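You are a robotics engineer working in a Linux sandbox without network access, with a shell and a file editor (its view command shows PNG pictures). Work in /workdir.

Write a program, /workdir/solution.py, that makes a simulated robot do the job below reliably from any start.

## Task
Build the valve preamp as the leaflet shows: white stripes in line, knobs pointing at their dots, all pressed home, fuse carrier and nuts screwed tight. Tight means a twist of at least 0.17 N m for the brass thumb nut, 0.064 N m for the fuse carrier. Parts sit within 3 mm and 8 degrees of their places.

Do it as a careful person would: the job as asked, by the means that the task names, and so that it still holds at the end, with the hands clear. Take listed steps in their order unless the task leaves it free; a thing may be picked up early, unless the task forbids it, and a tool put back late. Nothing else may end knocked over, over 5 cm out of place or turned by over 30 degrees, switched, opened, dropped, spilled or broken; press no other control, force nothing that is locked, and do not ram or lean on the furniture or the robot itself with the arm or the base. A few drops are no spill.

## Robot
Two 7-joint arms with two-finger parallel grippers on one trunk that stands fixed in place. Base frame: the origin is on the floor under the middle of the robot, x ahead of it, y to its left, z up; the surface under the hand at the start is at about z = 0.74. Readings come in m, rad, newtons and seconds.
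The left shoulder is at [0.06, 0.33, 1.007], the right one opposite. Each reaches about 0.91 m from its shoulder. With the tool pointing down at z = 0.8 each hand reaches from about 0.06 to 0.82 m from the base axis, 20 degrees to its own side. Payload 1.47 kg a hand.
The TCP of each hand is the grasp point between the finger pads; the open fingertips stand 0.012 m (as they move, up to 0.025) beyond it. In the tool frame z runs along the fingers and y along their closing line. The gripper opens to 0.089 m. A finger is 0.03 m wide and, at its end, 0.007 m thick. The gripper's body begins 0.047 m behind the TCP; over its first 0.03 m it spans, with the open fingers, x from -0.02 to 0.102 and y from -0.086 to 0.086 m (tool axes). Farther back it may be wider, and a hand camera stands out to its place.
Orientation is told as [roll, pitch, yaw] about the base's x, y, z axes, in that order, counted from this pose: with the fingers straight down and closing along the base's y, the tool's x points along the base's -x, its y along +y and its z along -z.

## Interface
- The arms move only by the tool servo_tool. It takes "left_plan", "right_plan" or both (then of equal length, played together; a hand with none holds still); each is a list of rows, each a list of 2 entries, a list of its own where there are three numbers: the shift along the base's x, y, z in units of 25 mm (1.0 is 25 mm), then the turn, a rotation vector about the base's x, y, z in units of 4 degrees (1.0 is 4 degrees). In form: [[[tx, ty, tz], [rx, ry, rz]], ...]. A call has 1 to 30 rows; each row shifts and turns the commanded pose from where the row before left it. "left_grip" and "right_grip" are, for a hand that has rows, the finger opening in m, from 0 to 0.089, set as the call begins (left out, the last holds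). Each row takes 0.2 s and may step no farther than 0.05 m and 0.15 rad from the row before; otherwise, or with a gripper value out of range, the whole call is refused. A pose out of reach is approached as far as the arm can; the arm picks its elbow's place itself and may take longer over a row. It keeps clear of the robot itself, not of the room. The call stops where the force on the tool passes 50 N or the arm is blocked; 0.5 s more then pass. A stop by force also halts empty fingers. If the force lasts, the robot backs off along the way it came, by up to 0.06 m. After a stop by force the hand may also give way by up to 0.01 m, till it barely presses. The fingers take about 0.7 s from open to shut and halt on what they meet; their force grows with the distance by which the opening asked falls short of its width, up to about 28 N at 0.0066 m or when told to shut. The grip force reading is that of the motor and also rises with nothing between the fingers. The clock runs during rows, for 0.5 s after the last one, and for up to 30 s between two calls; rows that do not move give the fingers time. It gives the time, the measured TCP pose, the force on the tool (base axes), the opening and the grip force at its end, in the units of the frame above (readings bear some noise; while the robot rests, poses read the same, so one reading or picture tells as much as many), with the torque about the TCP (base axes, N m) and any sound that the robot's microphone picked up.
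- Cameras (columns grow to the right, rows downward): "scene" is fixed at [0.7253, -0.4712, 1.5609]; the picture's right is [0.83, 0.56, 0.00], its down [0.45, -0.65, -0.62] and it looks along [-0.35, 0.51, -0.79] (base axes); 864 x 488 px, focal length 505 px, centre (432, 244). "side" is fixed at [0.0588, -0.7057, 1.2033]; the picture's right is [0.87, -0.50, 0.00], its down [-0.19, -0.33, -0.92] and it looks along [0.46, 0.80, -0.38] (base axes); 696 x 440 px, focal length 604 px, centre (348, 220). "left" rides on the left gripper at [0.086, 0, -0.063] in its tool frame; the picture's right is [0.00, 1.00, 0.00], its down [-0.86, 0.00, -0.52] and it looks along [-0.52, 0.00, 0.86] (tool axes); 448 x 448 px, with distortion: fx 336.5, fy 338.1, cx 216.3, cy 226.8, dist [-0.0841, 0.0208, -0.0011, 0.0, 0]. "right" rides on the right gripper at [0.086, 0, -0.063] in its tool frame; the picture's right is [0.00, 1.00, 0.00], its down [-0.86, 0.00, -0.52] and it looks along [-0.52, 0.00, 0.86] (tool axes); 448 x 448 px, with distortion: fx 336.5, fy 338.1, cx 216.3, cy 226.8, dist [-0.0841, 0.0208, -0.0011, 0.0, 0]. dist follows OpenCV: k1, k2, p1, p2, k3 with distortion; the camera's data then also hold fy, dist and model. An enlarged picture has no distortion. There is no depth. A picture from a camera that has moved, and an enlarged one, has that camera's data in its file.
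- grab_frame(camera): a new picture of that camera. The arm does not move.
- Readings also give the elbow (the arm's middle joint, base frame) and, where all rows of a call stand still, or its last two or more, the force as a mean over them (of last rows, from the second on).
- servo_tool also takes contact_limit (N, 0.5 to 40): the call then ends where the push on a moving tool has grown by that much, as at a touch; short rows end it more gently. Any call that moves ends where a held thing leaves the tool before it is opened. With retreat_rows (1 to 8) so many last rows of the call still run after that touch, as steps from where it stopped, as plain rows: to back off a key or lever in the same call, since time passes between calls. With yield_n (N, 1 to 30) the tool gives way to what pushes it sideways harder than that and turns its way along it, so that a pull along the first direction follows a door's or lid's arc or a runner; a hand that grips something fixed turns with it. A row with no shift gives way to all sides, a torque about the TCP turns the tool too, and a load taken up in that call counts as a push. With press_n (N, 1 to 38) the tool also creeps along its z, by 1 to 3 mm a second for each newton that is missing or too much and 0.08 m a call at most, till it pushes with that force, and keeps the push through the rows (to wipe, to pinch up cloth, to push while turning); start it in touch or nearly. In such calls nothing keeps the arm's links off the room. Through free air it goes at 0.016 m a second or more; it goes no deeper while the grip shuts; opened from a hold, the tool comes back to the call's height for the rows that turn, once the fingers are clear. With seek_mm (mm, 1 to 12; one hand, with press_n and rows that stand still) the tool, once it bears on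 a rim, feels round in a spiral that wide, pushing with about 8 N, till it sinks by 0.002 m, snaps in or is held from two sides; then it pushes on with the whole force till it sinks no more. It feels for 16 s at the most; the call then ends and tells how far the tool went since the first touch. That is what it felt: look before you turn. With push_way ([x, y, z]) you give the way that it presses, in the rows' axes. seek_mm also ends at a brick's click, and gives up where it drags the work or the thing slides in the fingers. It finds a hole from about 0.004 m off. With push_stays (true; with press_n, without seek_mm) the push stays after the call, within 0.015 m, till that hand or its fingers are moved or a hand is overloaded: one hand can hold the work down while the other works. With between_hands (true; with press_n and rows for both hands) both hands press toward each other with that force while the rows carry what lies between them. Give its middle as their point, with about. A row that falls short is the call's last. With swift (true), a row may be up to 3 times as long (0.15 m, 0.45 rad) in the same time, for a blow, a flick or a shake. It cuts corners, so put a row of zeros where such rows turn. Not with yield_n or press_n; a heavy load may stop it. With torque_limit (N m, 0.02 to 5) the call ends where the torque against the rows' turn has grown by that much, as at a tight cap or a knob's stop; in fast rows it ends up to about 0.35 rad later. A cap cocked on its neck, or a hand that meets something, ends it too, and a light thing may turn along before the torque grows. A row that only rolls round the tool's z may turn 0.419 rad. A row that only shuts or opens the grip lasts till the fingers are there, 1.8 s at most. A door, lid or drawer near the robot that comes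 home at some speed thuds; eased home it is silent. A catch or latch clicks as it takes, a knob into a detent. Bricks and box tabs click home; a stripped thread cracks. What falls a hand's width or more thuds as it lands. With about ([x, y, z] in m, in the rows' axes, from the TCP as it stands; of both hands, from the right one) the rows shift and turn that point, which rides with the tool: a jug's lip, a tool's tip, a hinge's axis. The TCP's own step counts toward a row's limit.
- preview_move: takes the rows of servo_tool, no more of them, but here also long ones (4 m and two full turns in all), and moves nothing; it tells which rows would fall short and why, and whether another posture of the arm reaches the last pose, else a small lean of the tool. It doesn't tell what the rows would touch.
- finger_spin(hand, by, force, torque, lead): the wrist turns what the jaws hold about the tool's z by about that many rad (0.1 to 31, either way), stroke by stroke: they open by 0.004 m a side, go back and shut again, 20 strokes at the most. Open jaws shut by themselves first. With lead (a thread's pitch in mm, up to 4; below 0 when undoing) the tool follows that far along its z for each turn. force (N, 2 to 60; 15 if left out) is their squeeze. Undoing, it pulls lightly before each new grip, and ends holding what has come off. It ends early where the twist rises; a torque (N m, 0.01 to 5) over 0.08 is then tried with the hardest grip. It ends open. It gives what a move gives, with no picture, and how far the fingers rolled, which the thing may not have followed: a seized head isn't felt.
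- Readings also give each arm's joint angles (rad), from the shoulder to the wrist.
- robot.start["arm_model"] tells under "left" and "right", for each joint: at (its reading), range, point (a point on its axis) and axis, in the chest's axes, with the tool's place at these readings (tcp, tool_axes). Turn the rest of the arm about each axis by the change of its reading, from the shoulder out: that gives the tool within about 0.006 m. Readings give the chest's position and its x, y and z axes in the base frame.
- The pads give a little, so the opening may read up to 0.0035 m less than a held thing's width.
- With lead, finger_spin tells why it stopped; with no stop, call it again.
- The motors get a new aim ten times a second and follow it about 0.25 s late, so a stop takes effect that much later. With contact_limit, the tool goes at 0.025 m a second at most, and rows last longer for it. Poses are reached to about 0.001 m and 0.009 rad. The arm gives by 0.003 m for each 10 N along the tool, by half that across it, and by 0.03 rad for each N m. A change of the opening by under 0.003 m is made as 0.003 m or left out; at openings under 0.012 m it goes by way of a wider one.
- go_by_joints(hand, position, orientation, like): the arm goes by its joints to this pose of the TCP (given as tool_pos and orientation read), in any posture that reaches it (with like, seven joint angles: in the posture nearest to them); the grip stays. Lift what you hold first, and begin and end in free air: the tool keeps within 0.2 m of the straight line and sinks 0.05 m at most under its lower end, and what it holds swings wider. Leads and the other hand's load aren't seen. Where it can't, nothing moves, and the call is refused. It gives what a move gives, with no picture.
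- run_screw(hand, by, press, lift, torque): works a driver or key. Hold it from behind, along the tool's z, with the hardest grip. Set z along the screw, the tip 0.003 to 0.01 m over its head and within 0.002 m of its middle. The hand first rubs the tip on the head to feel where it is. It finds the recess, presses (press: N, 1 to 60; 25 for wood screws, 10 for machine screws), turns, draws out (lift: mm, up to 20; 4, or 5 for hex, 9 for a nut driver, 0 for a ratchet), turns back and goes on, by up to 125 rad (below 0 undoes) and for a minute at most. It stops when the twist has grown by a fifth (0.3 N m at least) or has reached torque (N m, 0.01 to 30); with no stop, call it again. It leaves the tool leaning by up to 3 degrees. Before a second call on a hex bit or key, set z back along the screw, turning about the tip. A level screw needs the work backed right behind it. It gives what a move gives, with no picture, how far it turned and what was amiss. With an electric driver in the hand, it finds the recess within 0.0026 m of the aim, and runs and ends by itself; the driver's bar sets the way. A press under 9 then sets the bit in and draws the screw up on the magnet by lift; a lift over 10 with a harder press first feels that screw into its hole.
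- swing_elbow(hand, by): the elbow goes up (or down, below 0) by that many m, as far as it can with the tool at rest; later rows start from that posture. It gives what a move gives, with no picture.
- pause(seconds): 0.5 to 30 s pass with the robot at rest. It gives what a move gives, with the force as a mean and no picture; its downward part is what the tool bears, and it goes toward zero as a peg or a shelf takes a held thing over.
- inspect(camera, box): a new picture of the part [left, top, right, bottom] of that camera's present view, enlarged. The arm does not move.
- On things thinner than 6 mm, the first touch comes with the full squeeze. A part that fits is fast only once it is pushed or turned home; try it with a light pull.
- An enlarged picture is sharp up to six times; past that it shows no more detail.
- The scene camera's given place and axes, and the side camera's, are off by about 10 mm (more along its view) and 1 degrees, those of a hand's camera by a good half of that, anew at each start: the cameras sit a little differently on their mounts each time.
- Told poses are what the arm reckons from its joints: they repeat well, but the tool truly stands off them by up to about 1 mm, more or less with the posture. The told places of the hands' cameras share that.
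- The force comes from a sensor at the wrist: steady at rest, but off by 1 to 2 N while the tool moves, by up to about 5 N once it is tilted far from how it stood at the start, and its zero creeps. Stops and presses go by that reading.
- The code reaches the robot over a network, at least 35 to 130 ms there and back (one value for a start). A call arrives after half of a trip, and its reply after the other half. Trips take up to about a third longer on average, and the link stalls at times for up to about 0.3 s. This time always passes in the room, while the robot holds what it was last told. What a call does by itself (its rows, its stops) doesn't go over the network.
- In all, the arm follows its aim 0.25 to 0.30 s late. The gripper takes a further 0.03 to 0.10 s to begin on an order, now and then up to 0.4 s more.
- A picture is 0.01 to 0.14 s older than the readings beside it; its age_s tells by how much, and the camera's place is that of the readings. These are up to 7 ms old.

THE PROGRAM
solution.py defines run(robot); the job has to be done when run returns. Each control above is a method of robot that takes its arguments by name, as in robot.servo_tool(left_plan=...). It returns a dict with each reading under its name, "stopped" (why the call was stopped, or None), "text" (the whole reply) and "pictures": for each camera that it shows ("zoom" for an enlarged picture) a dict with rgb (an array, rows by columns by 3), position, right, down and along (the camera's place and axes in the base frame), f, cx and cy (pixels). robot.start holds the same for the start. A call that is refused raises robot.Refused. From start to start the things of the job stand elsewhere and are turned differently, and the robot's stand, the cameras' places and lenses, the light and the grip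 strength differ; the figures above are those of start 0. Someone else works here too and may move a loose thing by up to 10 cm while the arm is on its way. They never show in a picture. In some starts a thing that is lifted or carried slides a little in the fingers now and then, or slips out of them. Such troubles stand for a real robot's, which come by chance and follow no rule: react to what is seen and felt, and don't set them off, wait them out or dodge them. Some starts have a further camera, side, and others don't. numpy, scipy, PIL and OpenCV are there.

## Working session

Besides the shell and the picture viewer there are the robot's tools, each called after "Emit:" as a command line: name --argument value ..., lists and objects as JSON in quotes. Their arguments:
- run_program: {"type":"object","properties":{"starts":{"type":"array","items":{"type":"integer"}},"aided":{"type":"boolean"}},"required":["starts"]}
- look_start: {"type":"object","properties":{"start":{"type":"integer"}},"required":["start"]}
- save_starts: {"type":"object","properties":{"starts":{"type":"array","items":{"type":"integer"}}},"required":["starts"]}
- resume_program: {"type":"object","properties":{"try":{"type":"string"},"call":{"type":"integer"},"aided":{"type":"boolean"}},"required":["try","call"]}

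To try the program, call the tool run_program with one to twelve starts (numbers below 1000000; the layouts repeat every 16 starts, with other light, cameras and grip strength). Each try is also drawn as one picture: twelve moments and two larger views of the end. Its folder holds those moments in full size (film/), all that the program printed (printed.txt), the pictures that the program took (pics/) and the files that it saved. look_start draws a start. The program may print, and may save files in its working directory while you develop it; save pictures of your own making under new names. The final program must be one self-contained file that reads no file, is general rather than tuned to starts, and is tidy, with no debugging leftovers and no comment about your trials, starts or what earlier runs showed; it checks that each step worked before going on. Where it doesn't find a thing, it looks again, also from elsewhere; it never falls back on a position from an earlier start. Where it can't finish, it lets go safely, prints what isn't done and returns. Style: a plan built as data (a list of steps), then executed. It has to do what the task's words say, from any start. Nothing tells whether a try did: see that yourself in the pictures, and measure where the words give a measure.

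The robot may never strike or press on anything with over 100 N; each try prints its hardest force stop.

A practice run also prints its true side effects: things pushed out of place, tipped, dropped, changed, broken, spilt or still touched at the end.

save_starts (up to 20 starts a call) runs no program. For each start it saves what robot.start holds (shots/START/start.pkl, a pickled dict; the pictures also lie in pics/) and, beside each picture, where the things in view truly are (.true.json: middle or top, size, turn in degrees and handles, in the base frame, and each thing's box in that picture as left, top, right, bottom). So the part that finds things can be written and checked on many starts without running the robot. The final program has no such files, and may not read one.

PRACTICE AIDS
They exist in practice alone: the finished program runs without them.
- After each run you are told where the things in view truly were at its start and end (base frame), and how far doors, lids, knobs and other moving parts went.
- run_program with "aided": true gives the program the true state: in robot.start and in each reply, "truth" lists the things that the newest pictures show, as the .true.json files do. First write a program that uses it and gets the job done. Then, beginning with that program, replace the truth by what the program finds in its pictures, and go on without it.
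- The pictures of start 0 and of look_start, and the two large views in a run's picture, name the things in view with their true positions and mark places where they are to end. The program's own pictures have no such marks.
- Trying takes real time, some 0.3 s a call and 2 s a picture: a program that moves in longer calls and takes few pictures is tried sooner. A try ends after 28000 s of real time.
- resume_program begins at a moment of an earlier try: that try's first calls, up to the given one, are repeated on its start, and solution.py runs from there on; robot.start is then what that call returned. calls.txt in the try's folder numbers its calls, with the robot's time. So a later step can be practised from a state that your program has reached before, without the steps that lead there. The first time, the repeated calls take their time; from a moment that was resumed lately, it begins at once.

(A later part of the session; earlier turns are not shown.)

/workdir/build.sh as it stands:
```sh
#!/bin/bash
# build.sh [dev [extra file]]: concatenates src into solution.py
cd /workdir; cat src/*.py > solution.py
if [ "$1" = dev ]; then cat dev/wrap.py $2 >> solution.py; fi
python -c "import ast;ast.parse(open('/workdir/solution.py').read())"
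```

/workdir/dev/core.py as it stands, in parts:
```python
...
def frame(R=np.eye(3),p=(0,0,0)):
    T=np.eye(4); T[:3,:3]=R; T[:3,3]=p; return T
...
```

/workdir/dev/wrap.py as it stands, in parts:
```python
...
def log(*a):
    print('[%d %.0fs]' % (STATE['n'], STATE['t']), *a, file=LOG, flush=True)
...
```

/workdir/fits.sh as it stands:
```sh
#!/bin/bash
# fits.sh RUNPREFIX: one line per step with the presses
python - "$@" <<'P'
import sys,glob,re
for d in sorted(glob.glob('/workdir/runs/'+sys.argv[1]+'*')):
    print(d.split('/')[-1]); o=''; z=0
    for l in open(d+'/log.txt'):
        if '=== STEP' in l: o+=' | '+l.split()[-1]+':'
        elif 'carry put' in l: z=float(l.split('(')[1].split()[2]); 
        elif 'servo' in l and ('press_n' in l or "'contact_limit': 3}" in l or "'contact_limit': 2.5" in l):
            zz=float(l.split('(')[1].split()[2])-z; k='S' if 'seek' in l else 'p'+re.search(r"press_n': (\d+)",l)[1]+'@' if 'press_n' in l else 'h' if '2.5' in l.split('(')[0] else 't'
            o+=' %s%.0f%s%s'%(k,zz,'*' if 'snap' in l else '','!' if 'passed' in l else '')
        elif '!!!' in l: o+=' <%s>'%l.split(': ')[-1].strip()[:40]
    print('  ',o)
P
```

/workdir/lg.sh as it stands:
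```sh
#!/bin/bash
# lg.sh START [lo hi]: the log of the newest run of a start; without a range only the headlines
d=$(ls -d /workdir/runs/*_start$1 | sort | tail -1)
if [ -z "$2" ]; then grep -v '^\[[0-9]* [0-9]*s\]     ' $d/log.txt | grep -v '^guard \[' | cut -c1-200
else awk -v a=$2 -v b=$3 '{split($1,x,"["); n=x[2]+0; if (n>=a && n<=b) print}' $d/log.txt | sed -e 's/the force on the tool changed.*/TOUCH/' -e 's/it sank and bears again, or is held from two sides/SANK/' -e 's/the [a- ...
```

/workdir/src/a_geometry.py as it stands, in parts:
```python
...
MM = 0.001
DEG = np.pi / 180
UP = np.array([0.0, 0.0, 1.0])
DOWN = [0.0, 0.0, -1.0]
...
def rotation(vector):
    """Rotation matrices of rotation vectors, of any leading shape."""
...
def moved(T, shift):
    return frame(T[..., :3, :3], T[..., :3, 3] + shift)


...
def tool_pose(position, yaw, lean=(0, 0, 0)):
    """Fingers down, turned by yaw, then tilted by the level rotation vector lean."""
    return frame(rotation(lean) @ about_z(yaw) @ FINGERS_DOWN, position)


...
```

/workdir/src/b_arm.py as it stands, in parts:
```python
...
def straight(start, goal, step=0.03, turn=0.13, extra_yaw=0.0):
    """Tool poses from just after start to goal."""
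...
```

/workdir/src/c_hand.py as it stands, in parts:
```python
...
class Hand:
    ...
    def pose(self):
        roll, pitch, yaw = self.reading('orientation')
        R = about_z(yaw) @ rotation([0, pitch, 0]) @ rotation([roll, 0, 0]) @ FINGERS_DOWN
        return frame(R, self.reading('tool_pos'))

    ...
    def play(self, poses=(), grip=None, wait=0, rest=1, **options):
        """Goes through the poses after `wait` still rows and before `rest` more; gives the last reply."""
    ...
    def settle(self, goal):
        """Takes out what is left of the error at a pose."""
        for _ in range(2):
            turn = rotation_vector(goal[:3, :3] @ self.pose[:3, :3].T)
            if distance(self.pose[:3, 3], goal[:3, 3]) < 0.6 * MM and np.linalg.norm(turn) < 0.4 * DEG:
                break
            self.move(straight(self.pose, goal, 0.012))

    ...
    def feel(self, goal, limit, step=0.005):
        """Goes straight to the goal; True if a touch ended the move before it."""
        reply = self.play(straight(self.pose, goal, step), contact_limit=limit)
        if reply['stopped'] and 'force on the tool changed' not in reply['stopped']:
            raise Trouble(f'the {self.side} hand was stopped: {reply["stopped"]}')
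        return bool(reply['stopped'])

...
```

```bash
cd /workdir; cat exp/x1.py; echo ------; cat exp/x2.py; echo -----; cat exp/lim.py; ./fits.sh 029; sed -n 1,60p runs/030_start4/log.txt | cut -c1-220
```

```text
def experiment(b):
    h = b.hands[0]
    foot = np.array([.4562, -.0660, .803 + .023])
    top = tool_pose((.4562, -.0650, .894), -74.3 * DEG)
    def out():
        h.play(straight(h.pose, moved(h.pose, .02 * UP), 0.004), yield_n=2)
        h.play(straight(h.pose, moved(h.pose, .02 * UP), 0.004), yield_n=2)
        for k in range(4):
            h.play(straight(h.pose, top, 0.004))
            if abs(h.pose[2, 3] - top[2, 3]) < 0.002: break
    for dx, dy, rx, ry, rz in [(0,0,0,0,0),(0,0,1.5,0,0),(0,0,-1.5,0,0),(0,0,0,1.5,0),(0,0,0,-1.5,0),(1.5,0,.7,0,4),(0,1.5,.7,.7,-4),(-1.5,0,0,.7,0),(0,-1.5,1,0,0),(2,2,2,-2,0)]:
        E = frame(rotation(np.array([rx, ry, rz]) * DEG), foot + [dx * MM, dy * MM, 0]) @ frame(p=-foot)
        aim = E @ top
        h.play([aim], rest=2); h.settle(aim)
        h.feel(moved(h.pose, -0.04 * UP), 7, 0.003)
        z0 = h.pose[2, 3]; res = []; b.link.snapped = False
        if z0 > .8712 + .0075 - 0 or True:
            pass
        for k in range(6):
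            r = h.play(straight(h.pose, moved(h.pose, -0.006 * UP), .002), yield_n=1.5)
            res.append('%.1f/%.0f/%.0f' % ((h.pose[2, 3] - z0) * 1e3, h.reading('contact_force')[2], np.hypot(*h.reading('contact_force')[:2])))
            if b.link.snapped or h.reading('contact_force')[2] > 33: break
        log('#', dx, dy, rx, ry, rz, 'touch %.1f' % (z0 * 1e3), *res, b.link.snapped, _ps(h.pose))
        out()
------
def run(robot):
    link = Link(robot); hands = [Hand(link, s) for s in ('left', 'right')]; STATE['hands'] = {h.side: h for h in hands}
    room = Room([prism(np.eye(4), 2, 2, MAT + 0.25)])
    for h in hands: h.park(room)
    room = Room([prism(np.eye(4), 2, 2, TABLE)])
    rng = np.random.default_rng(int(abs(robot.start['right_tool_pos'][0]) * 1e4)); out = []
    while len(out) < 250:
        h = hands[len(out) % 2]; a = rng.uniform(0, 6.28); t = rng.choice([0, 15, 30, 45, 60, 67]) * DEG
        goal = tool_pose((rng.uniform(.22, .85), rng.uniform(-.55, .55), rng.uniform(.8, .92)), rng.uniform(-3.14, 3.14), t * np.array([np.cos(a), np.sin(a), 0]))
        s = h.arm.spare_reach(goal)
        if not 0.01 < s < (0.12 if rng.random() < .8 else 1) or room.lift(goal, h.balls, .005): continue
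        way = route(h.arm, h.joints, h.pose, goal, h.balls, room)
        if way is None: continue
        P = np.concatenate([h.pose[None], way[0]]); P = P[np.unique(np.linspace(0, len(P) - 1, 25).round().astype(int))]
        rows = [[((b[:3, 3] - a[:3, 3]) / 0.025).tolist(), (rotation_vector(b[:3, :3] @ a[:3, :3].T) / (4 * DEG)).tolist()] for a, b in zip(P, P[1:])]
        try: r = robot.preview_move(**{h.side + '_plan': rows})['text']
        except robot.Refused as e: r = 'REFUSED ' + str(e)
        out.append((h.side, goal, P, way[1], r))
    pickle.dump(out, open('prev.pkl', 'wb'))
-----
MOST_MOVES = 6
029_start13
    | V1: t12 S-3* | V2: t11 S0* | V3: t11 S-1* | V1: | V2: | C1: t11 S-1* | C2: t10 S-2* | T1: h9 h12 h9 h-1 t8 S-26* | F1: h-0 h4 t17 S0 | GAIN: t1 p15@1 p25@-1* | TONE: t2 p15@1 p25@-1* | LEVEL: t2 p15@1 p25@0* | guard: t-1 | nut: t-0 <the left hand fell short> <the left hand fell short> <the left hand fell short> <the left hand fell short> <the left hand fell short> | nut: t6 S0 <[1907 3662s] !!! The preamp is built.>
029_start2
    | V1: t12 S-1* | V2: t12 S-0* | V3: t11 S-1* | V1: | V2: | C1: t9 S-0* | C2: t10 S-0* | T1: h12 h14 h13 h13 h14 h7 t8 S-10* | F1: h-0 h6 t0 <the left hand fell short> | GAIN: t3 S1 p15@0 p25@-4* | TONE: t2 p15@1 p25@-2* | LEVEL: t11 S-0* | guard: t-1 | nut: t4 S1 <the left hand fell short> <the left hand fell short> <the left hand fell short> <the left hand fell short> | nut: t0 <the left hand fell short> <the left hand fell short> <the left hand fell short> <[1890 3680s] !!! The preamp is built.>
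029_start4
    | V1: t10 S5 t35 p12@34 p22@31! p30@30* | V2: t10 S0* | V3: t11 S-1* | V1: | V2: | C1: t10 S-1* | C2: t10 S-2* | T1: h10 h12 h13 h12 h10 h10 h0 t10 S5 t42 p12@42 p22@38* | F1: h9 t17 S-0 | GAIN: t2 p15@2 p25@-2* | TONE: t3 S1* | LEVEL: t3 S0* | guard: t1 | nut: t-0 | nut: t-0 <the left hand fell short> <the left hand fell short> <[1540 3140s] !!! The preamp is built.>
029_start6
    | V1: t11 S-1* | V2: t10 S-1* | V3: t11 S-2* | V1: | V2: | C1: t10 S-1* | C2: t9 S0* | T1: h-2 h-1 t11 S-11* | F1: t-0 <the left hand fell short> <the left hand fell short> | GAIN: t2 p15@1 p25@-0* | TONE: t2 p15@2 p25@-1* | LEVEL: t1 p15@1 p25@-3* | guard: t1 | nut: t3 S-2 <row 1 steps farther than a row can; noth> <the held thing left the tool; the comman> <the right hand fell short> | nut: t2 <[1782 3358s] !!! The preamp is built.>
[418 0s] ## yield 2 3
[419 1054s]     servo l 9 {'yield_n': 2, 'left_grip': 0.016} (512.1 105.3 854.0 y145.3 l0.4,0.1) F [ 1.4  2.1 -0.5] Mz 0.000 w 18.3 
[420 1058s]     servo l 13 {'left_grip': 0.026} (512.4 104.9 854.3 y-149.8 l-0.1,-0.1) F [-0.5  0.3 -0.5] Mz -0.010 w 25.7 
[420 1058s] ## yield 2 3
[421 1061s]     servo l 9 {'yield_n': 2, 'left_grip': 0.016} (512.2 105.3 853.9 y145.0 l0.0,-0.2) F [ 1.7  1.8 -0.5] Mz 0.000 w 18.3 
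[422 1064s]     servo l 13 {'left_grip': 0.026} (512.1 105.0 854.3 y-149.5 l-0.5,-0.0) F [-0.5  0.1 -0.3] Mz 0.000 w 25.7 
[422 1064s] ## yield 1 8
[423 1068s]     servo l 14 {'yield_n': 1, 'left_grip': 0.016} (512.2 105.5 854.1 y145.7 l-0.1,0.3) F [-0.5  0.2 -0.4] Mz -0.020 w 18.7 
[424 1072s]     servo l 13 {'left_grip': 0.026} (511.8 104.8 854.3 y-149.9 l-0.4,0.2) F [-0.4  0.4 -0.6] Mz 0.000 w 25.7 
[424 1072s] ## yield 3 8
[425 1075s]     servo l 14 {'yield_n': 3, 'left_grip': 0.016} (512.2 105.7 854.4 y144.9 l-0.1,0.4) F [-1.   0.9 -0.5] Mz -0.010 w 18.7 
[426 1079s]     servo l 13 {'left_grip': 0.026} (512.5 105.0 854.6 y-149.3 l-0.1,0.1) F [-0.6  0.1 -0.6] Mz 0.010 w 26.1 
[426 1079s] ## offset 2 mm, yield 1.5
[427 1080s]     servo l 2  (514.6 106.2 854.5 y-149.3 l-0.1,0.1) F [-0.6  0.1 -0.3] Mz -0.010 w 26.1 
[428 1084s]     servo l 14 {'yield_n': 1.5, 'left_grip': 0.016} (514.2 104.0 854.3 y145.5 l0.1,-0.1) F [-2.1 -1.8 -0.4] Mz 0.010 w 18.7 
[429 1087s]     servo l 13 {'left_grip': 0.026} (514.3 105.0 854.2 y-149.3 l-0.2,0.1) F [-0.5  0.4 -0.5] Mz 0.000 w 26.1 
[430 1091s]     servo l 14 {'yield_n': 1.5, 'left_grip': 0.016} (513.8 104.5 854.0 y145.4 l0.1,0.1) F [-0.8 -0.6 -0.3] Mz -0.020 w 18.7 
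[431 1095s]     servo l 13 {'left_grip': 0.026} (513.8 105.1 855.2 y-149.6 l-0.1,0.2) F [-0.8  0.  -0.6] Mz 0.000 w 25.7 
[432 1099s]     servo l 14 {'yield_n': 1.5, 'left_grip': 0.016} (513.3 104.7 854.8 y145.7 l0.1,0.1) F [-0.8 -0.1 -0.4] Mz -0.020 w 18.3 
[433 1102s]     servo l 13 {'left_grip': 0.026} (512.9 104.8 855.6 y-149.9 l-0.2,-0.1) F [-0.6  0.6 -0.8] Mz -0.010 w 25.7 
[433 1102s] ## spin
[434 1109s]     finge l 0 {'hand': 'left', 'by': 1.1, 'lead': 1.0} (512.9 105.0 855.3 y147.1 l-0.1,0.1) F [-0.7  0.1 -0.3] Mz -0.010 w 28.5 
[434 1109s] time_s: 1109.2 ['fingers rolled: 1.1']
[435 1112s]     servo l 13 {'left_grip': 0.026} (513.0 104.8 855.4 y-149.7 l-0.3,-0.0) F [-0.7  0.4 -0.6] Mz 0.000 w 25.4 
[436 1120s]     finge l 0 {'hand': 'left', 'by': 1.1, 'lead': 1.0} (512.7 105.1 855.1 y147.3 l-0.1,0.1) F [-0.8  0.4 -0.4] Mz -0.010 w 28.5 
[436 1120s] time_s: 1119.6 ['fingers rolled: 1.1']
[437 1123s]     servo l 13 {'left_grip': 0.026} (512.7 105.2 855.1 y-149.5 l-0.0,-0.2) F [-1.   0.3 -0.6] Mz 0.000 w 25.7 
[438 1130s]     finge l 0 {'hand': 'left', 'by': 1.1, 'lead': 1.0} (512.7 105.2 854.7 y147.6 l-0.1,-0.1) F [-0.8  0.3 -0.5] Mz 0.000 w 28.5 
[438 1130s] time_s: 1130.3 ['fingers rolled: 1.1']
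[439 1134s]     servo l 13 {'left_grip': 0.026} (512.4 105.4 854.8 y-149.9 l-0.1,-0.1) F [-0.9  0.5 -0.1] Mz -0.010 w 25.7 
[439 1134s] ## yield to the end
[440 1137s]     servo l 10 {'yield_n': 1.5, 'left_grip': 0.016} (512.5 105.3 854.6 y145.2 l0.0,0.0) F [-0.9  0.2 -0.3] Mz 0.040 w 18.7 
[441 1140s]     servo l 13 {'left_grip': 0.026} (512.2 105.2 854.9 y-149.8 l-0.1,0.1) F [-0.6  0.4 -0.6] Mz 0.000 w 25.7 
[442 1143s]     servo l 10 {'yield_n': 1.5, 'left_grip': 0.016} (512.5 105.3 855.0 y145.5 l0.1,0.2) F [ 0.2  0.3 -0.5] Mz 0.140 w 18.7 
[443 1147s]     servo l 13 {'left_grip': 0.026} (512.3 105.3 855.1 y-149.9 l-0.2,0.2) F [-0.6  0.3 -0.5] Mz 0.000 w 26.1 
```

```bash
cd /workdir; sed -n 1,200p runs/031_start4/log.txt | sed -e 's/the force on the tool changed.*/TOUCH/' -e "s/'//g" -e 's/servo //' | cut -c1-190 | head -120
```

```text
[120 289s]     l 3  (456.3 -65.6 894.0 y-74.7 l-0.1,-0.0) F [ 0.   0.5 -0.8] Mz 0.000 w 26.9 
[121 290s]     l 2  (457.0 -64.8 893.9 y-74.2 l-0.1,-0.0) F [ 0.   0.5 -0.9] Mz 0.010 w 26.9 
[122 291s]     l 2  (455.6 -64.5 894.4 y-74.2 l-0.2,-0.1) F [ 0.1  0.5 -1. ] Mz 0.010 w 26.9 
[123 293s]     l 15 {contact_limit: 7} (456.3 -64.9 877.0 y-74.2 l0.3,-0.3) F [ 0.3  0.2 -0.7] Mz 0.000 w 26.9 TOUCH
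[124 295s]     l 5 {yield_n: 1.5} (456.1 -64.8 877.0 y-74.2 l0.3,-0.5) F [0.5 0.8 3.8] Mz 0.010 w 26.9 
[125 297s]     l 5 {yield_n: 1.5} (455.6 -64.9 876.7 y-74.2 l0.2,-0.8) F [1.5 0.  7.5] Mz 0.000 w 26.9 
[126 298s]     l 5 {yield_n: 1.5} (456.1 -64.8 875.9 y-74.1 l0.0,-0.6) F [ 2.   0.4 11.2] Mz 0.010 w 26.9 
[127 300s]     l 5 {yield_n: 1.5} (455.6 -64.9 875.2 y-74.1 l0.2,-0.8) F [ 1.2  1.  15.4] Mz 0.010 w 26.9 
[128 302s]     l 5 {yield_n: 1.5} (455.8 -64.7 871.2 y-74.1 l0.1,-0.5) F [ 0.8  1.9 18.9] Mz 0.010 w 26.9  heard: snap
[128 302s] # 0 0 0 0 0 touch 877.0 0.0/4/1 -0.3/8/2 -1.1/11/2 -1.8/15/2 -5.8/19/2 True (455.8 -64.7 871.2 y-74.1 l0.1,-0.5)
[129 304s]     l 7 {yield_n: 2} (456.0 -65.4 871.3 y-74.0 l0.6,-0.1) F [-4.8  6.9  6.4] Mz 0.020 w 26.9 
[130 306s]     l 7 {yield_n: 2} (460.3 -71.1 884.4 y-74.0 l-0.2,-1.2) F [-0.2  1.   0.8] Mz 0.000 w 26.9  heard: pop
[131 308s]     l 5  (455.9 -65.1 892.6 y-74.5 l0.0,-0.1) F [ 0.1  0.3 -0.9] Mz 0.010 w 26.9 
[132 309s]     l 3  (457.0 -66.9 894.2 y-74.4 l1.5,0.2) F [ 0.1  0.5 -0.9] Mz 0.000 w 26.9 
[133 310s]     l 2  (456.2 -66.0 893.8 y-74.0 l1.5,0.2) F [ 0.   0.4 -0.9] Mz 0.000 w 26.9 
[134 311s]     l 2  (456.2 -67.5 894.1 y-74.5 l1.2,-0.2) F [-0.1  0.3 -0.8] Mz 0.000 w 26.9 
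[135 313s]     l 15 {contact_limit: 7} (456.8 -68.0 877.5 y-74.4 l1.2,-0.3) F [ 1.  -0.2 -1. ] Mz 0.020 w 26.9 TOUCH
[136 315s]     l 5 {yield_n: 1.5} (456.7 -68.1 877.5 y-74.4 l1.3,-0.3) F [0.7 0.3 3.6] Mz 0.030 w 26.9 
[137 317s]     l 5 {yield_n: 1.5} (456.7 -68.1 877.1 y-74.4 l1.3,-0.3) F [0.  0.  7.6] Mz 0.030 w 26.9 
[138 319s]     l 5 {yield_n: 1.5} (456.6 -68.2 876.5 y-74.5 l1.3,-0.5) F [ 0.2 -0.3 11.4] Mz 0.020 w 26.9 
[139 320s]     l 5 {yield_n: 1.5} (456.4 -68.0 875.9 y-74.5 l1.2,-0.6) F [-0.6  0.7 16. ] Mz 0.020 w 26.9 
[140 322s]     l 5 {yield_n: 1.5} (455.9 -68.0 875.2 y-74.5 l1.2,-0.9) F [ 0.5  0.4 19.7] Mz 0.030 w 26.9 
[141 324s]     l 5 {yield_n: 1.5} (455.8 -66.6 871.2 y-74.4 l0.9,-0.8) F [ 0.   1.4 20.9] Mz 0.050 w 26.9  heard: snap
[141 324s] # 0 0 1.5 0 0 touch 877.5 0.0/4/1 -0.4/8/0 -1.0/11/0 -1.6/16/1 -2.3/20/1 -6.3/21/1 True (455.8 -66.6 871.2 y-74.4 l0.9,-0.8)
[142 326s]     l 7 {yield_n: 2} (455.5 -66.2 870.8 y-74.5 l2.2,-0.4) F [-4.4  5.9  9.4] Mz 0.010 w 26.9 
[143 328s]     l 7 {yield_n: 2} (459.3 -71.7 883.6 y-74.4 l1.0,-1.3) F [-0.9  0.9  5.6] Mz 0.000 w 26.9  heard: pop
[144 330s]     l 5  (455.7 -63.5 888.9 y-74.4 l0.2,0.2) F [ 0.1  0.2 -1. ] Mz 0.010 w 26.9 
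[145 331s]     l 3  (456.1 -65.4 893.7 y-74.4 l0.2,0.2) F [ 0.2  0.2 -1. ] Mz 0.010 w 26.9 
[146 332s]     l 3  (456.1 -62.6 894.0 y-73.9 l-1.3,-0.1) F [ 0.1  0.4 -0.7] Mz 0.000 w 26.9 
[147 333s]     l 2  (457.1 -63.4 893.9 y-74.4 l-1.3,-0.0) F [ 0.   0.3 -0.6] Mz 0.000 w 26.9 
[148 334s]     l 2  (455.7 -63.2 894.3 y-74.4 l-1.7,0.3) F [-0.1  0.2 -0.9] Mz 0.010 w 26.9 
[149 337s]     l 15 {contact_limit: 7} (456.3 -63.7 876.2 y-74.4 l-2.0,-0.2) F [ 0.5 -0.3 -0.9] Mz 0.020 w 26.9 TOUCH
[150 338s]     l 5 {yield_n: 1.5} (456.1 -63.6 876.2 y-74.4 l-2.1,-0.4) F [0.3 0.3 4.1] Mz 0.010 w 26.9 
[151 340s]     l 5 {yield_n: 1.5} (456.1 -63.4 875.4 y-74.4 l-2.2,-0.6) F [ 1.7 -0.5  7.2] Mz 0.010 w 26.9 
[152 342s]     l 5 {yield_n: 1.5} (456.1 -63.5 874.9 y-74.4 l-2.1,-0.6) F [ 1.7 -0.5 10.9] Mz 0.000 w 26.9 
[153 344s]     l 5 {yield_n: 1.5} (456.1 -63.4 874.3 y-74.5 l-2.1,-0.5) F [ 1.7 -1.3 14.9] Mz 0.000 w 26.9 
[154 345s]     l 5 {yield_n: 1.5} (455.9 -64.0 870.4 y-74.5 l-2.0,-0.3) F [ 0.6 -0.7 17.5] Mz 0.000 w 26.9  heard: snap
[154 345s] # 0 0 -1.5 0 0 touch 876.2 0.0/4/0 -0.8/7/2 -1.3/11/2 -1.9/15/2 -5.8/18/1 True (455.9 -64.0 870.4 y-74.5 l-2.0,-0.3)
[155 347s]     l 7 {yield_n: 2} (456.2 -64.5 870.7 y-74.5 l-1.6,0.3) F [-4.8  4.7  6.5] Mz 0.010 w 26.9 
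[156 349s]     l 7 {yield_n: 2} (459.7 -67.7 883.3 y-74.6 l-2.4,-0.5) F [-0.9  0.9  2.1] Mz 0.000 w 26.9  heard: pop
[157 351s]     l 4  (456.4 -64.2 893.6 y-74.0 l-0.2,-0.3) F [ 0.   0.2 -1.1] Mz -0.010 w 26.9 
[158 352s]     l 3  (457.3 -65.6 893.6 y-74.6 l0.3,1.5) F [ 0.   0.4 -0.9] Mz 0.000 w 26.9 
[159 353s]     l 2  (458.9 -65.0 894.3 y-74.1 l-0.1,1.8) F [ 0.1  0.1 -0.7] Mz 0.000 w 26.9 
[160 354s]     l 2  (457.3 -65.2 894.2 y-74.1 l-0.0,1.1) F [ 0.   0.3 -0.8] Mz 0.000 w 26.9 
[161 356s]     l 15 {contact_limit: 7} (458.2 -65.5 883.0 y-74.1 l-0.1,1.2) F [-0.1  0.1  0. ] Mz 0.000 w 26.9 TOUCH
[162 358s]     l 5 {yield_n: 1.5} (457.7 -65.3 883.0 y-74.1 l-0.3,0.9) F [ 0.7 -0.2  4.8] Mz -0.010 w 26.9 
[163 360s]     l 5 {yield_n: 1.5} (457.7 -65.2 883.0 y-74.4 l-0.2,0.9) F [ 0.3 -0.7  8.9] Mz 0.000 w 26.9 
[164 361s]     l 5 {yield_n: 1.5} (457.7 -65.2 883.0 y-74.4 l-0.4,0.9) F [ 1.6 -2.1 11.8] Mz -0.010 w 26.9 
[165 363s]     l 5 {yield_n: 1.5} (457.8 -65.4 882.9 y-74.4 l-0.2,1.0) F [ 1.9 -2.  15.7] Mz 0.000 w 26.9 
[166 365s]     l 5 {yield_n: 1.5} (457.6 -65.3 883.2 y-74.5 l-0.4,0.9) F [ 2.8 -3.6 18.5] Mz -0.010 w 26.9 
[167 367s]     l 5 {yield_n: 1.5} (457.2 -65.1 883.2 y-74.2 l-0.1,0.8) F [ 2.7 -3.3 22.9] Mz 0.040 w 26.9 
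[167 367s] # 0 0 0 1.5 0 touch 883.0 0.0/5/1 0.0/9/1 0.0/12/3 -0.1/16/3 0.2/18/5 0.2/23/4 False (457.2 -65.1 883.2 y-74.2 l-0.1,0.8)
[168 369s]     l 7 {yield_n: 2} (452.2 -58.8 883.2 y-74.3 l1.2,2.3) F [-2.2  2.  11. ] Mz 0.010 w 26.9 
[169 371s]     l 7 {yield_n: 2} (454.0 -59.1 890.3 y-74.2 l1.0,1.9) F [-0.1  0.2 -0.8] Mz 0.010 w 26.9 
[170 372s]     l 3  (455.8 -65.2 894.6 y-74.1 l0.0,-0.1) F [ 0.   0.3 -0.9] Mz 0.000 w 26.9 
[171 374s]     l 3  (454.0 -65.7 894.2 y-74.7 l0.1,-1.5) F [ 0.1  0.4 -1. ] Mz 0.000 w 26.9 
[172 375s]     l 2  (454.9 -64.6 894.0 y-74.1 l0.1,-1.5) F [ 0.   0.3 -0.9] Mz 0.000 w 26.9 
[173 376s]     l 2  (454.9 -64.6 894.0 y-74.2 l0.1,-1.5) F [-0.1  0.4 -0.7] Mz 0.000 w 26.9 
[174 378s]     l 15 {contact_limit: 7} (455.0 -64.8 876.2 y-74.2 l-0.4,-1.2) F [ 1.  -0.6 -3.4] Mz 0.000 w 26.9 TOUCH
[175 380s]     l 5 {yield_n: 1.5} (454.6 -64.5 876.1 y-74.1 l-0.6,-1.6) F [ 2.  -1.1  2.1] Mz 0.000 w 26.9 
[176 382s]     l 5 {yield_n: 1.5} (454.1 -64.3 875.3 y-74.1 l-0.8,-1.9) F [ 2.4 -1.2  5.5] Mz -0.010 w 26.9 
[177 383s]     l 5 {yield_n: 1.5} (454.1 -64.4 874.7 y-74.1 l-0.6,-1.9) F [ 1.7 -0.8 10. ] Mz 0.000 w 26.9 
[178 385s]     l 5 {yield_n: 1.5} (453.8 -64.3 874.0 y-74.1 l-0.8,-2.1) F [ 1.6 -0.6 13.7] Mz 0.000 w 26.9 
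[179 387s]     l 5 {yield_n: 1.5} (454.1 -64.4 870.2 y-74.5 l-0.7,-1.7) F [ 1.6 -1.3 15.5] Mz 0.020 w 26.9  heard: snap
[179 387s] # 0 0 0 -1.5 0 touch 876.2 -0.1/2/2 -0.9/6/3 -1.5/10/2 -2.2/14/2 -6.0/16/2 True (454.1 -64.4 870.2 y-74.5 l-0.7,-1.7)
[180 389s]     l 7 {yield_n: 2} (453.9 -64.1 870.6 y-74.6 l0.1,-1.3) F [-3.9  3.9  4.4] Mz -0.010 w 26.9 
[181 391s]     l 7 {yield_n: 2} (458.4 -68.6 886.7 y-74.5 l-0.7,-2.1) F [ 0.   0.1 -0.5] Mz 0.000 w 26.9  heard: pop
[182 392s]     l 4  (456.1 -65.0 893.8 y-74.5 l-0.0,0.2) F [ 0.   0.3 -0.9] Mz 0.000 w 26.9 
[183 394s]     l 3  (458.0 -65.8 893.8 y-70.3 l0.5,-0.2) F [ 0.1  0.4 -0.7] Mz -0.010 w 26.9 
[184 396s]     l 15 {contact_limit: 7} (457.0 -65.5 881.9 y-70.4 l0.5,-0.2) F [-0.2  0.1 -0.4] Mz 0.010 w 26.9 TOUCH
[185 397s]     l 5 {yield_n: 1.5} (456.8 -66.2 880.4 y-70.2 l0.7,0.4) F [-0.7 -0.5  2.6] Mz 0.000 w 26.9 
[186 399s]     l 5 {yield_n: 1.5} (456.6 -65.6 876.5 y-70.2 l0.6,0.3) F [-1.1 -0.3  5.5] Mz 0.000 w 26.9 
[187 401s]     l 5 {yield_n: 1.5} (456.5 -65.7 875.1 y-70.2 l0.5,0.2) F [-1.4 -0.1  9. ] Mz 0.010 w 26.9 
[188 402s]     l 5 {yield_n: 1.5} (456.4 -65.4 874.5 y-70.2 l0.4,0.0) F [-1.2  0.7 13. ] Mz 0.010 w 26.9 
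[189 404s]     l 5 {yield_n: 1.5} (456.2 -65.3 873.7 y-70.2 l0.3,-0.2) F [-0.6 -0.1 14.9] Mz 0.010 w 26.9 
[190 406s]     l 5 {yield_n: 1.5} (456.5 -65.0 869.8 y-70.2 l0.3,-0.1) F [-2.2  1.8 18.9] Mz 0.010 w 26.9  heard: snap
[190 406s] # 1.5 0 0.7 0 4 touch 881.9 -1.5/3/1 -5.4/6/1 -6.8/9/1 -7.4/13/1 -8.2/15/1 -12.1/19/3 True (456.5 -65.0 869.8 y-70.2 l0.3,-0.1)
[191 408s]     l 7 {yield_n: 2} (456.9 -65.7 869.7 y-70.2 l1.3,0.6) F [-7.9  7.2  7.3] Mz -0.010 w 26.9 
[192 410s]     l 7 {yield_n: 2} (464.3 -72.7 882.7 y-70.1 l0.1,-0.9) F [-1.   0.8  3.6] Mz 0.000 w 26.9  heard: pop
[193 412s]     l 5  (455.8 -64.5 890.7 y-74.0 l0.3,-0.1) F [ 0.   0.3 -0.7] Mz 0.010 w 26.9 
[194 413s]     l 2  (455.4 -65.2 894.1 y-74.5 l-0.2,0.1) F [ 0.   0.4 -0.9] Mz 0.000 w 26.9 
[195 414s]     l 3  (457.6 -64.1 893.9 y-78.5 l0.9,0.8) F [ 0.   0.2 -0.7] Mz 0.000 w 26.9 
[196 416s]     l 15 {contact_limit: 7} (458.2 -64.9 882.7 y-78.5 l0.9,0.8) F [0.1 0.1 0.3] Mz 0.000 w 26.9 TOUCH
[197 418s]     l 5 {yield_n: 1.5} (457.6 -64.2 882.6 y-78.5 l0.7,0.6) F [ 0.2 -0.2  4. ] Mz 0.000 w 26.9 
[198 419s]     l 5 {yield_n: 1.5} (457.6 -64.5 882.6 y-78.5 l0.9,0.6) F [0.2 0.1 8.4] Mz 0.000 w 26.9 
[199 421s]     l 5 {yield_n: 1.5} (457.4 -64.1 882.6 y-78.6 l0.6,0.4) F [ 2.2 -2.2 10.1] Mz -0.010 w 26.9 
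[200 423s]     l 5 {yield_n: 1.5} (457.4 -64.2 882.6 y-78.6 l0.7,0.4) F [ 2.5 -2.2 13.8] Mz -0.020 w 26.9 
[201 424s]     l 5 {yield_n: 1.5} (457.1 -63.6 882.4 y-78.6 l0.7,0.5) F [ 2.6 -3.3 17.2] Mz 0.010 w 26.9 
[202 426s]     l 5 {yield_n: 1.5} (456.7 -63.1 882.4 y-78.6 l0.5,0.4) F [ 2.7 -2.6 21.6] Mz 0.010 w 26.9 
[202 426s] # 0 1.5 0.7 0.7 -4 touch 882.7 -0.1/4/0 -0.1/8/0 -0.1/10/3 -0.1/14/3 -0.3/17/4 -0.3/22/4 False (456.7 -63.1 882.4 y-78.6 l0.5,0.4)
[203 428s]     l 7 {yield_n: 2} (451.0 -57.8 882.2 y-78.6 l1.8,1.9) F [0.4 0.3 7.7] Mz -0.010 w 26.9 
[204 430s]     l 7 {yield_n: 2} (449.7 -56.4 892.3 y-78.6 l2.2,2.3) F [-0.1  0.2 -0.4] Mz 0.000 w 26.9 
[205 432s]     l 4  (456.2 -65.1 894.0 y-74.4 l-0.0,-0.4) F [ 0.   0.2 -0.6] Mz 0.000 w 26.9 
[206 433s]     l 3  (455.5 -65.3 893.5 y-74.2 l0.4,0.8) F [-0.3  0.4 -0.7] Mz 0.000 w 26.9 
[207 436s]     l 15 {contact_limit: 7} (456.4 -65.1 874.9 y-74.1 l0.3,0.5) F [ 1.5  0.1 -1.8] Mz 0.000 w 26.9 TOUCH
[208 437s]     l 5 {yield_n: 1.5} (456.4 -64.7 875.0 y-74.1 l-0.1,0.5) F [1.  1.1 4. ] Mz -0.010 w 26.9 
[209 439s]     l 5 {yield_n: 1.5} (456.2 -64.7 874.4 y-74.1 l-0.1,0.3) F [2.  0.1 6.7] Mz 0.000 w 26.9 
[210 441s]     l 5 {yield_n: 1.5} (456.0 -64.6 873.9 y-74.1 l-0.1,0.1) F [ 1.5  0.9 11. ] Mz -0.010 w 26.9 
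[211 442s]     l 5 {yield_n: 1.5} (456.1 -65.0 873.2 y-74.1 l-0.2,0.2) F [ 3.3 -0.6 12.5] Mz -0.010 w 26.9 
[212 444s]     l 5 {yield_n: 1.5} (456.0 -65.1 869.2 y-74.2 l-0.1,0.3) F [ 2.6 -1.2 16.2] Mz -0.010 w 26.9  heard: snap
[212 444s] # -1.5 0 0 0.7 0 touch 874.9 0.1/4/1 -0.5/7/2 -1.0/11/2 -1.7/12/3 -5.7/16/3 True (456.0 -65.1 869.2 y-74.2 l-0.1,0.3)
[213 446s]     l 7 {yield_n: 2} (456.4 -65.0 869.3 y-74.3 l-0.1,0.8) F [-3.6  5.2  6.9] Mz 0.000 w 26.9 
[214 448s]     l 7 {yield_n: 2} (458.9 -68.6 883.6 y-74.2 l-0.8,-0.1) F [ 0.   0.5 -0.6] Mz 0.000 w 26.9  heard: pop
[215 450s]     l 4  (456.5 -65.2 893.8 y-74.3 l-0.2,0.1) F [-0.2  0.1 -0.3] Mz -0.010 w 26.9 
[216 451s]     l 3  (455.9 -67.8 893.4 y-74.2 l1.0,-0.0) F [ 0.   0.3 -0.5] Mz 0.000 w 26.9 
[217 452s]     l 2  (456.3 -67.7 894.7 y-74.2 l1.0,-0.0) F [-0.1  0.4 -0.5] Mz 0.000 w 26.9 
[218 453s]     l 2  (455.7 -67.5 893.5 y-74.2 l1.0,-0.0) F [-0.1  0.6 -0.5] Mz -0.010 w 26.9 
[219 456s]     l 15 {contact_limit: 7} (456.9 -66.9 875.8 y-74.2 l1.0,-0.1) F [ 0.5  0.4 -0.7] Mz 0.010 w 26.9 TOUCH
[220 457s]     l 5 {yield_n: 1.5} (456.8 -67.3 875.7 y-74.2 l1.3,-0.2) F [1.7 0.  2.8] Mz 0.000 w 26.9 
[221 459s]     l 5 {yield_n: 1.5} (456.7 -67.3 874.9 y-74.2 l1.1,-0.3) F [ 0.9 -0.1  7. ] Mz 0.010 w 26.9 
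[222 461s]     l 5 {yield_n: 1.5} (456.4 -67.0 874.0 y-74.3 l1.0,-0.4) F [ 1.9 -1.   8.8] Mz 0.010 w 26.9 
[223 462s]     l 5 {yield_n: 1.5} (456.1 -66.9 873.5 y-74.3 l1.0,-0.6) F [ 3.5 -2.1 11.3] Mz 0.000 w 26.9 
[224 464s]     l 5 {yield_n: 1.5} (455.9 -66.4 869.4 y-74.2 l0.9,-0.4) F [ 2.8 -1.7 12.1] Mz 0.020 w 26.9  heard: snap
[224 464s] # 0 -1.5 1 0 0 touch 875.8 -0.1/3/2 -0.9/7/1 -1.8/9/2 -2.3/11/4 -6.4/12/3 True (455.9 -66.4 869.4 y-74.2 l0.9,-0.4)
[225 466s]     l 7 {yield_n: 2} (454.6 -64.4 870.2 y-74.3 l2.0,0.6) F [-2.2  2.9  0.5] Mz 0.010 w 26.9 
[226 468s]     l 7 {yield_n: 2} (456.2 -66.6 888.7 y-74.3 l1.5,0.1) F [-0.1  0.4 -0.8] Mz -0.010 w 26.9  heard: pop
[227 470s]     l 3  (456.9 -65.1 894.5 y-74.3 l-0.1,-0.3) F [ 0.1  0.4 -0.5] Mz 0.000 w 26.9 
[228 471s]     l 3  (455.5 -65.2 894.1 y-74.3 l1.9,-1.9) F [ 0.   0.4 -0.3] Mz -0.010 w 26.9 
[229 473s]     l 15 {contact_limit: 7} (455.8 -65.5 882.2 y-74.3 l1.9,-1.9) F [-0.5  0.7  0.4] Mz 0.000 w 26.9 TOUCH
[230 475s]     l 5 {yield_n: 1.5} (455.5 -65.3 882.2 y-74.2 l1.6,-2.2) F [0.8 0.1 3.4] Mz 0.010 w 26.9 
```

```bash
cd /workdir; ls -lt exp | head -5; sed -n 60,100p runs/030_start4/log.txt | cut -c1-200; ls runs/030_start4; grep -n "def experiment" -A32 runs/030_start4/solution.py | head -60; ./lg.sh 4 | head -0; d=runs/029_start4; awk '{split($1,x,"["); n=x[2]+0; if (n>=755 && n<=775) print}' $d/log.txt | cut -c1-200
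```

```text
total 68
-rw-r--r-- 1 agent agent 10545 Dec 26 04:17 _resume.py
-rw-r--r-- 1 agent agent  1418 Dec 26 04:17 x1.py
-rw-r--r-- 1 agent agent    15 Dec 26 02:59 lim.py
-rw-r--r-- 1 agent agent  1395 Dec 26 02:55 x2.py
calls.txt
events.bin
film
film.png
log.txt
printed.txt
solution.py
start.pkl
views.bin
1987:def experiment(b):
1988-    h = b.hands[0]
1989-    p0 = h.pose
1990-    def back():
1991-        h.play(straight(h.pose, frame(p0[:3, :3], h.pose[:3, 3])), grip=.026, wait=3)
1992-    for y, n in ((2, 3), (2, 3), (1, 8), (3, 8)):
1993-        log('## yield', y, n)
1994-        roll(h, -65, n, wait=4, yield_n=y, left_grip=0.016); back()
1995-    log('## offset 2 mm, yield 1.5')
1996-    h.play([moved(h.pose, h.pose[:3, 0] * .002)])
1997-    for k in range(3):
1998-        roll(h, -65, 8, wait=4, yield_n=1.5, left_grip=0.016); back()
1999-    log('## spin')
2000-    for k in range(3):
2001-        r = h.link.call('finger_spin', hand='left', by=1.1, lead=1.0); log(r['text'].split('\n')[0][:200], [l for l in r['text'].split('\n') if 'roll' in l]); back()
2002-    log('## yield to the end')
2003-    for k in range(12):
2004-        roll(h, -65, 4, wait=4, yield_n=1.5, left_grip=0.016); m = h.reading('wrist_torque')[2]; back()
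2005-        if m > .12: break
[755 1720s] check_before_put d [-1.5 -0.1 -0.1] yaw 0.05 match 0.77 0.0s
[755 1720s] carry put (454.7 -117.7 940.6 y-29.4 l-0.0,-0.1) 0.1s
[756 1721s]     servo l 2  (454.6 -117.6 963.7 y-29.4 l0.1,-0.1) F [-0.9  0.2 -1.4] Mz 0.010 w 25.0 
[757 1724s]     servo l 10 {'contact_limit': 3} (455.5 -117.1 940.2 y-29.4 l0.1,-0.1) F [-0.6  0.5 -0.4] Mz 0.030 w 25.0 the force on the tool changed by as much as was as
[758 1725s]     servo l 5 {'left_grip': 0.032} (455.5 -117.1 940.2 y-29.4 l0.1,-0.1) F [-1.1  0.1 -0.7] Mz 0.010 w 32.4 
[759 1727s]     servo l 5  (455.2 -117.6 975.7 y-29.4 l0.1,-0.1) F [-1.1  0.5 -0.8] Mz 0.020 w 32.4 
[760 1734s]     servo l 30  (365.1 341.3 1107.1 y152.4 l-0.3,-0.3) F [-1.   0.2 -0.8] Mz 0.010 w 32.4 
[761 1737s]     servo l 11  (337.4 483.8 1142.5 y-151.6 l0.1,-0.1) F [-1.   0.3 -0.6] Mz 0.000 w 32.4 
[761 1737s] plan_strokes right (455.6 -118.9 934.6 y0.6 l-0.0,0.0) 49 0.4s
[762 1739s]     servo r 5 {'right_grip': 0.034} (339.6 -482.4 1144.3 y151.3 l-0.2,0.2) F [0.8 0.1 0.9] Mz 0.000 w 33.9 
[763 1746s]     servo r 30  (438.3 -171.9 1001.3 y-30.3 l0.1,-0.1) F [ 1.  -0.1  0.9] Mz 0.000 w 33.9 
[764 1748s]     servo r 7  (455.6 -118.5 971.0 y0.5 l-0.1,0.1) F [ 0.9 -0.1  0.8] Mz 0.000 w 33.9 
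[765 1750s]     servo r 9 {'contact_limit': 4} (455.3 -119.0 934.1 y0.5 l-0.1,0.1) F [1.  0.  1.1] Mz 0.010 w 33.9 
[766 1752s]     servo r 5 {'right_grip': 0.0} (455.0 -119.0 934.2 y0.5 l0.2,0.0) F [-1.1 -1.5  1.2] Mz 0.020 w 25.0 
[767 1759s]     servo r 30 {'torque_limit': 0.092} (458.5 -117.7 933.7 y-144.4 l0.2,-0.3) F [9.3 4.2 0.8] Mz 0.010 w 25.0 
[768 1764s]     servo r 20 {'torque_limit': 0.092} (458.1 -120.9 933.5 y120.3 l-0.1,-0.2) F [ 4.8 -1.4  1. ] Mz 0.010 w 25.0 
[769 1770s]     servo r 28 {'right_grip': 0.032} (453.1 -116.9 935.3 y0.7 l0.1,-0.1) F [ 0.9 -0.2  0.9] Mz 0.010 w 31.6 
[770 1771s]     servo r 2  (455.3 -118.5 934.5 y0.6 l0.1,-0.1) F [0.9 0.  0.9] Mz 0.000 w 31.6 
[771 1772s]     servo r 2  (456.2 -119.3 934.6 y0.7 l-0.3,0.2) F [ 0.9 -0.3  1.2] Mz 0.000 w 31.6 
[772 1774s]     servo r 5 {'right_grip': 0.0} (456.3 -118.9 934.5 y0.7 l-0.2,0.1) F [0.9 2.4 1.2] Mz 0.030 w 25.0 
[773 1778s]     servo r 30 {'torque_limit': 0.092} (456.3 -118.4 934.4 y-38.4 l-0.3,-0.2) F [1. 1. 1.] Mz -0.020 w 25.0 the torque grew by the amount asked; the commanded
[774 1779s]     servo r 3  (456.4 -118.5 934.4 y-44.5 l-0.1,0.1) F [2.9 2.4 0.8] Mz 0.020 w 25.0 
[775 1781s]     servo r 3  (456.3 -118.4 934.3 y-49.4 l0.0,-0.1) F [5.7 2.5 0.9] Mz 0.030 w 25.0 
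```

```bash
cd /workdir; cat > exp/x1.py <<'E'
def experiment(b):
    h = b.hands[0]
    foot = np.array([.4562, -.0660, .803 + .023])
    top = tool_pose((.4562, -.0650, .894), -74.3 * DEG)
    def out():
        for k in range(6):
            h.play(straight(h.pose, frame(h.pose[:3, :3], np.r_[h.pose[:2, 3], top[2, 3]]), 0.004), yield_n=2)
            if abs(h.pose[2, 3] - top[2, 3]) < 0.004: break
    for n, (dx, dy, rx, ry, rz) in enumerate([(0,0,0,0,0),(0,0,1.5,0,0),(0,0,0,1.5,0),(0,0,0,-1.5,0),(1.5,0,.7,0,4),(0,1.5,.7,.7,-4),(-1.5,0,0,.7,0),(2,2,2,-2,0)]):
        E = frame(rotation(np.array([rx, ry, rz]) * DEG), foot + [dx * MM, dy * MM, 0]) @ frame(p=-foot)
        aim = E @ top
        h.play([aim], rest=2); h.settle(aim)
        b.link.snapped = False
        h.feel(moved(h.pose, -0.04 * UP), 5, 0.003)
        if h.pose[2, 3] > .8712 + .007:
            h.play(rest=3, press_n=10, seek_mm=3.5, push_way=DOWN)
        step = .0015 if n % 2 else .002
        r = h.play(straight(h.pose, moved(h.pose, -29 * step * UP), step * 1.01), rest=0, yield_n=1.5, contact_limit=24)
        log('#', dx, dy, rx, ry, rz, b.link.snapped, r['text'][:0])
        h.play(rest=3)
        out()
E
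cd dev; python resume.py 022_start4 119 exp/x1.py
```

```text
scene of call 93 fitted 0 -> 022_start4
```

Emit:
resume_program --try "022_start4" --call 119 --aided true

```text
start 4: the program ran to its end; ended at 459 s after 59 calls; force stops 0; side effects: preamp valve is still touched; picture: runs/032_start4/film.png
truly, at the start (base frame, m): preamp chassis middle [0.513, 0.005, 0.834], turned 91.0 degrees; black valve guard middle [0.506, -0.392, 0.766], turned 0.0 degrees; small valve middle [0.47, 0.188, 0.791], turned -90.0 degrees; small valve middle [0.61, 0.187, 0.791], turned -90.0 degrees; large valve middle [0.54, 0.188, 0.799], turned -90.0 degrees; red input transformer middle [0.37, 0.011, 0.769], turned -135.0 degrees; blue capacitor middle [0.467, -0.252, 0.793], turned -90.0 degrees; screening can middle [0.658, 0.283, 0.771], turned -150.0 degrees; brass thumb nut middle [0.367, 0.287, 0.76], turned 30.0 degrees; blue capacitor middle [0.537, -0.252, 0.793], turned -90.0 degrees; screening can middle [0.404, 0.341, 0.771], turned -93.0 degrees; brass thumb nut middle [0.5, 0.322, 0.76], turned 35.0 degrees; fuse carrier middle [0.417, -0.176, 0.761], turned 55.0 degrees; red pointer knob middle [0.496, -0.345, 0.761], turned -2.0 degrees; blue pointer knob middle [0.555, -0.322, 0.761], turned 132.0 degrees; yellow pointer knob middle [0.35, -0.335, 0.761], turned 131.0 degrees
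truly, at the end (base frame, m): preamp chassis middle [0.513, 0.005, 0.834], turned 90.0 degrees; black valve guard middle [0.506, -0.392, 0.766], turned 0.0 degrees; small valve middle [0.454, -0.067, 0.864], turned 90.0 degrees; small valve middle [0.61, 0.187, 0.791], turned -90.0 degrees; large valve middle [0.54, 0.188, 0.799], turned -90.0 degrees; red input transformer middle [0.37, 0.01, 0.769], turned -135.0 degrees; blue capacitor middle [0.467, -0.252, 0.793], turned -90.0 degrees; screening can middle [0.658, 0.282, 0.771], turned -150.0 degrees; brass thumb nut middle [0.367, 0.287, 0.76], turned 30.0 degrees; blue capacitor middle [0.537, -0.252, 0.793], turned -90.0 degrees; screening can middle [0.404, 0.341, 0.771], turned -93.0 degrees; brass thumb nut middle [0.5, 0.322, 0.76], turned 35.0 degrees; fuse carrier middle [0.418, -0.176, 0.761], turned 55.0 degrees; red pointer knob middle [0.496, -0.345, 0.761], turned -2.0 degrees; blue pointer knob middle [0.555, -0.322, 0.761], turned 132.0 degrees; yellow pointer knob middle [0.35, -0.335, 0.761], turned 131.0 degrees
```

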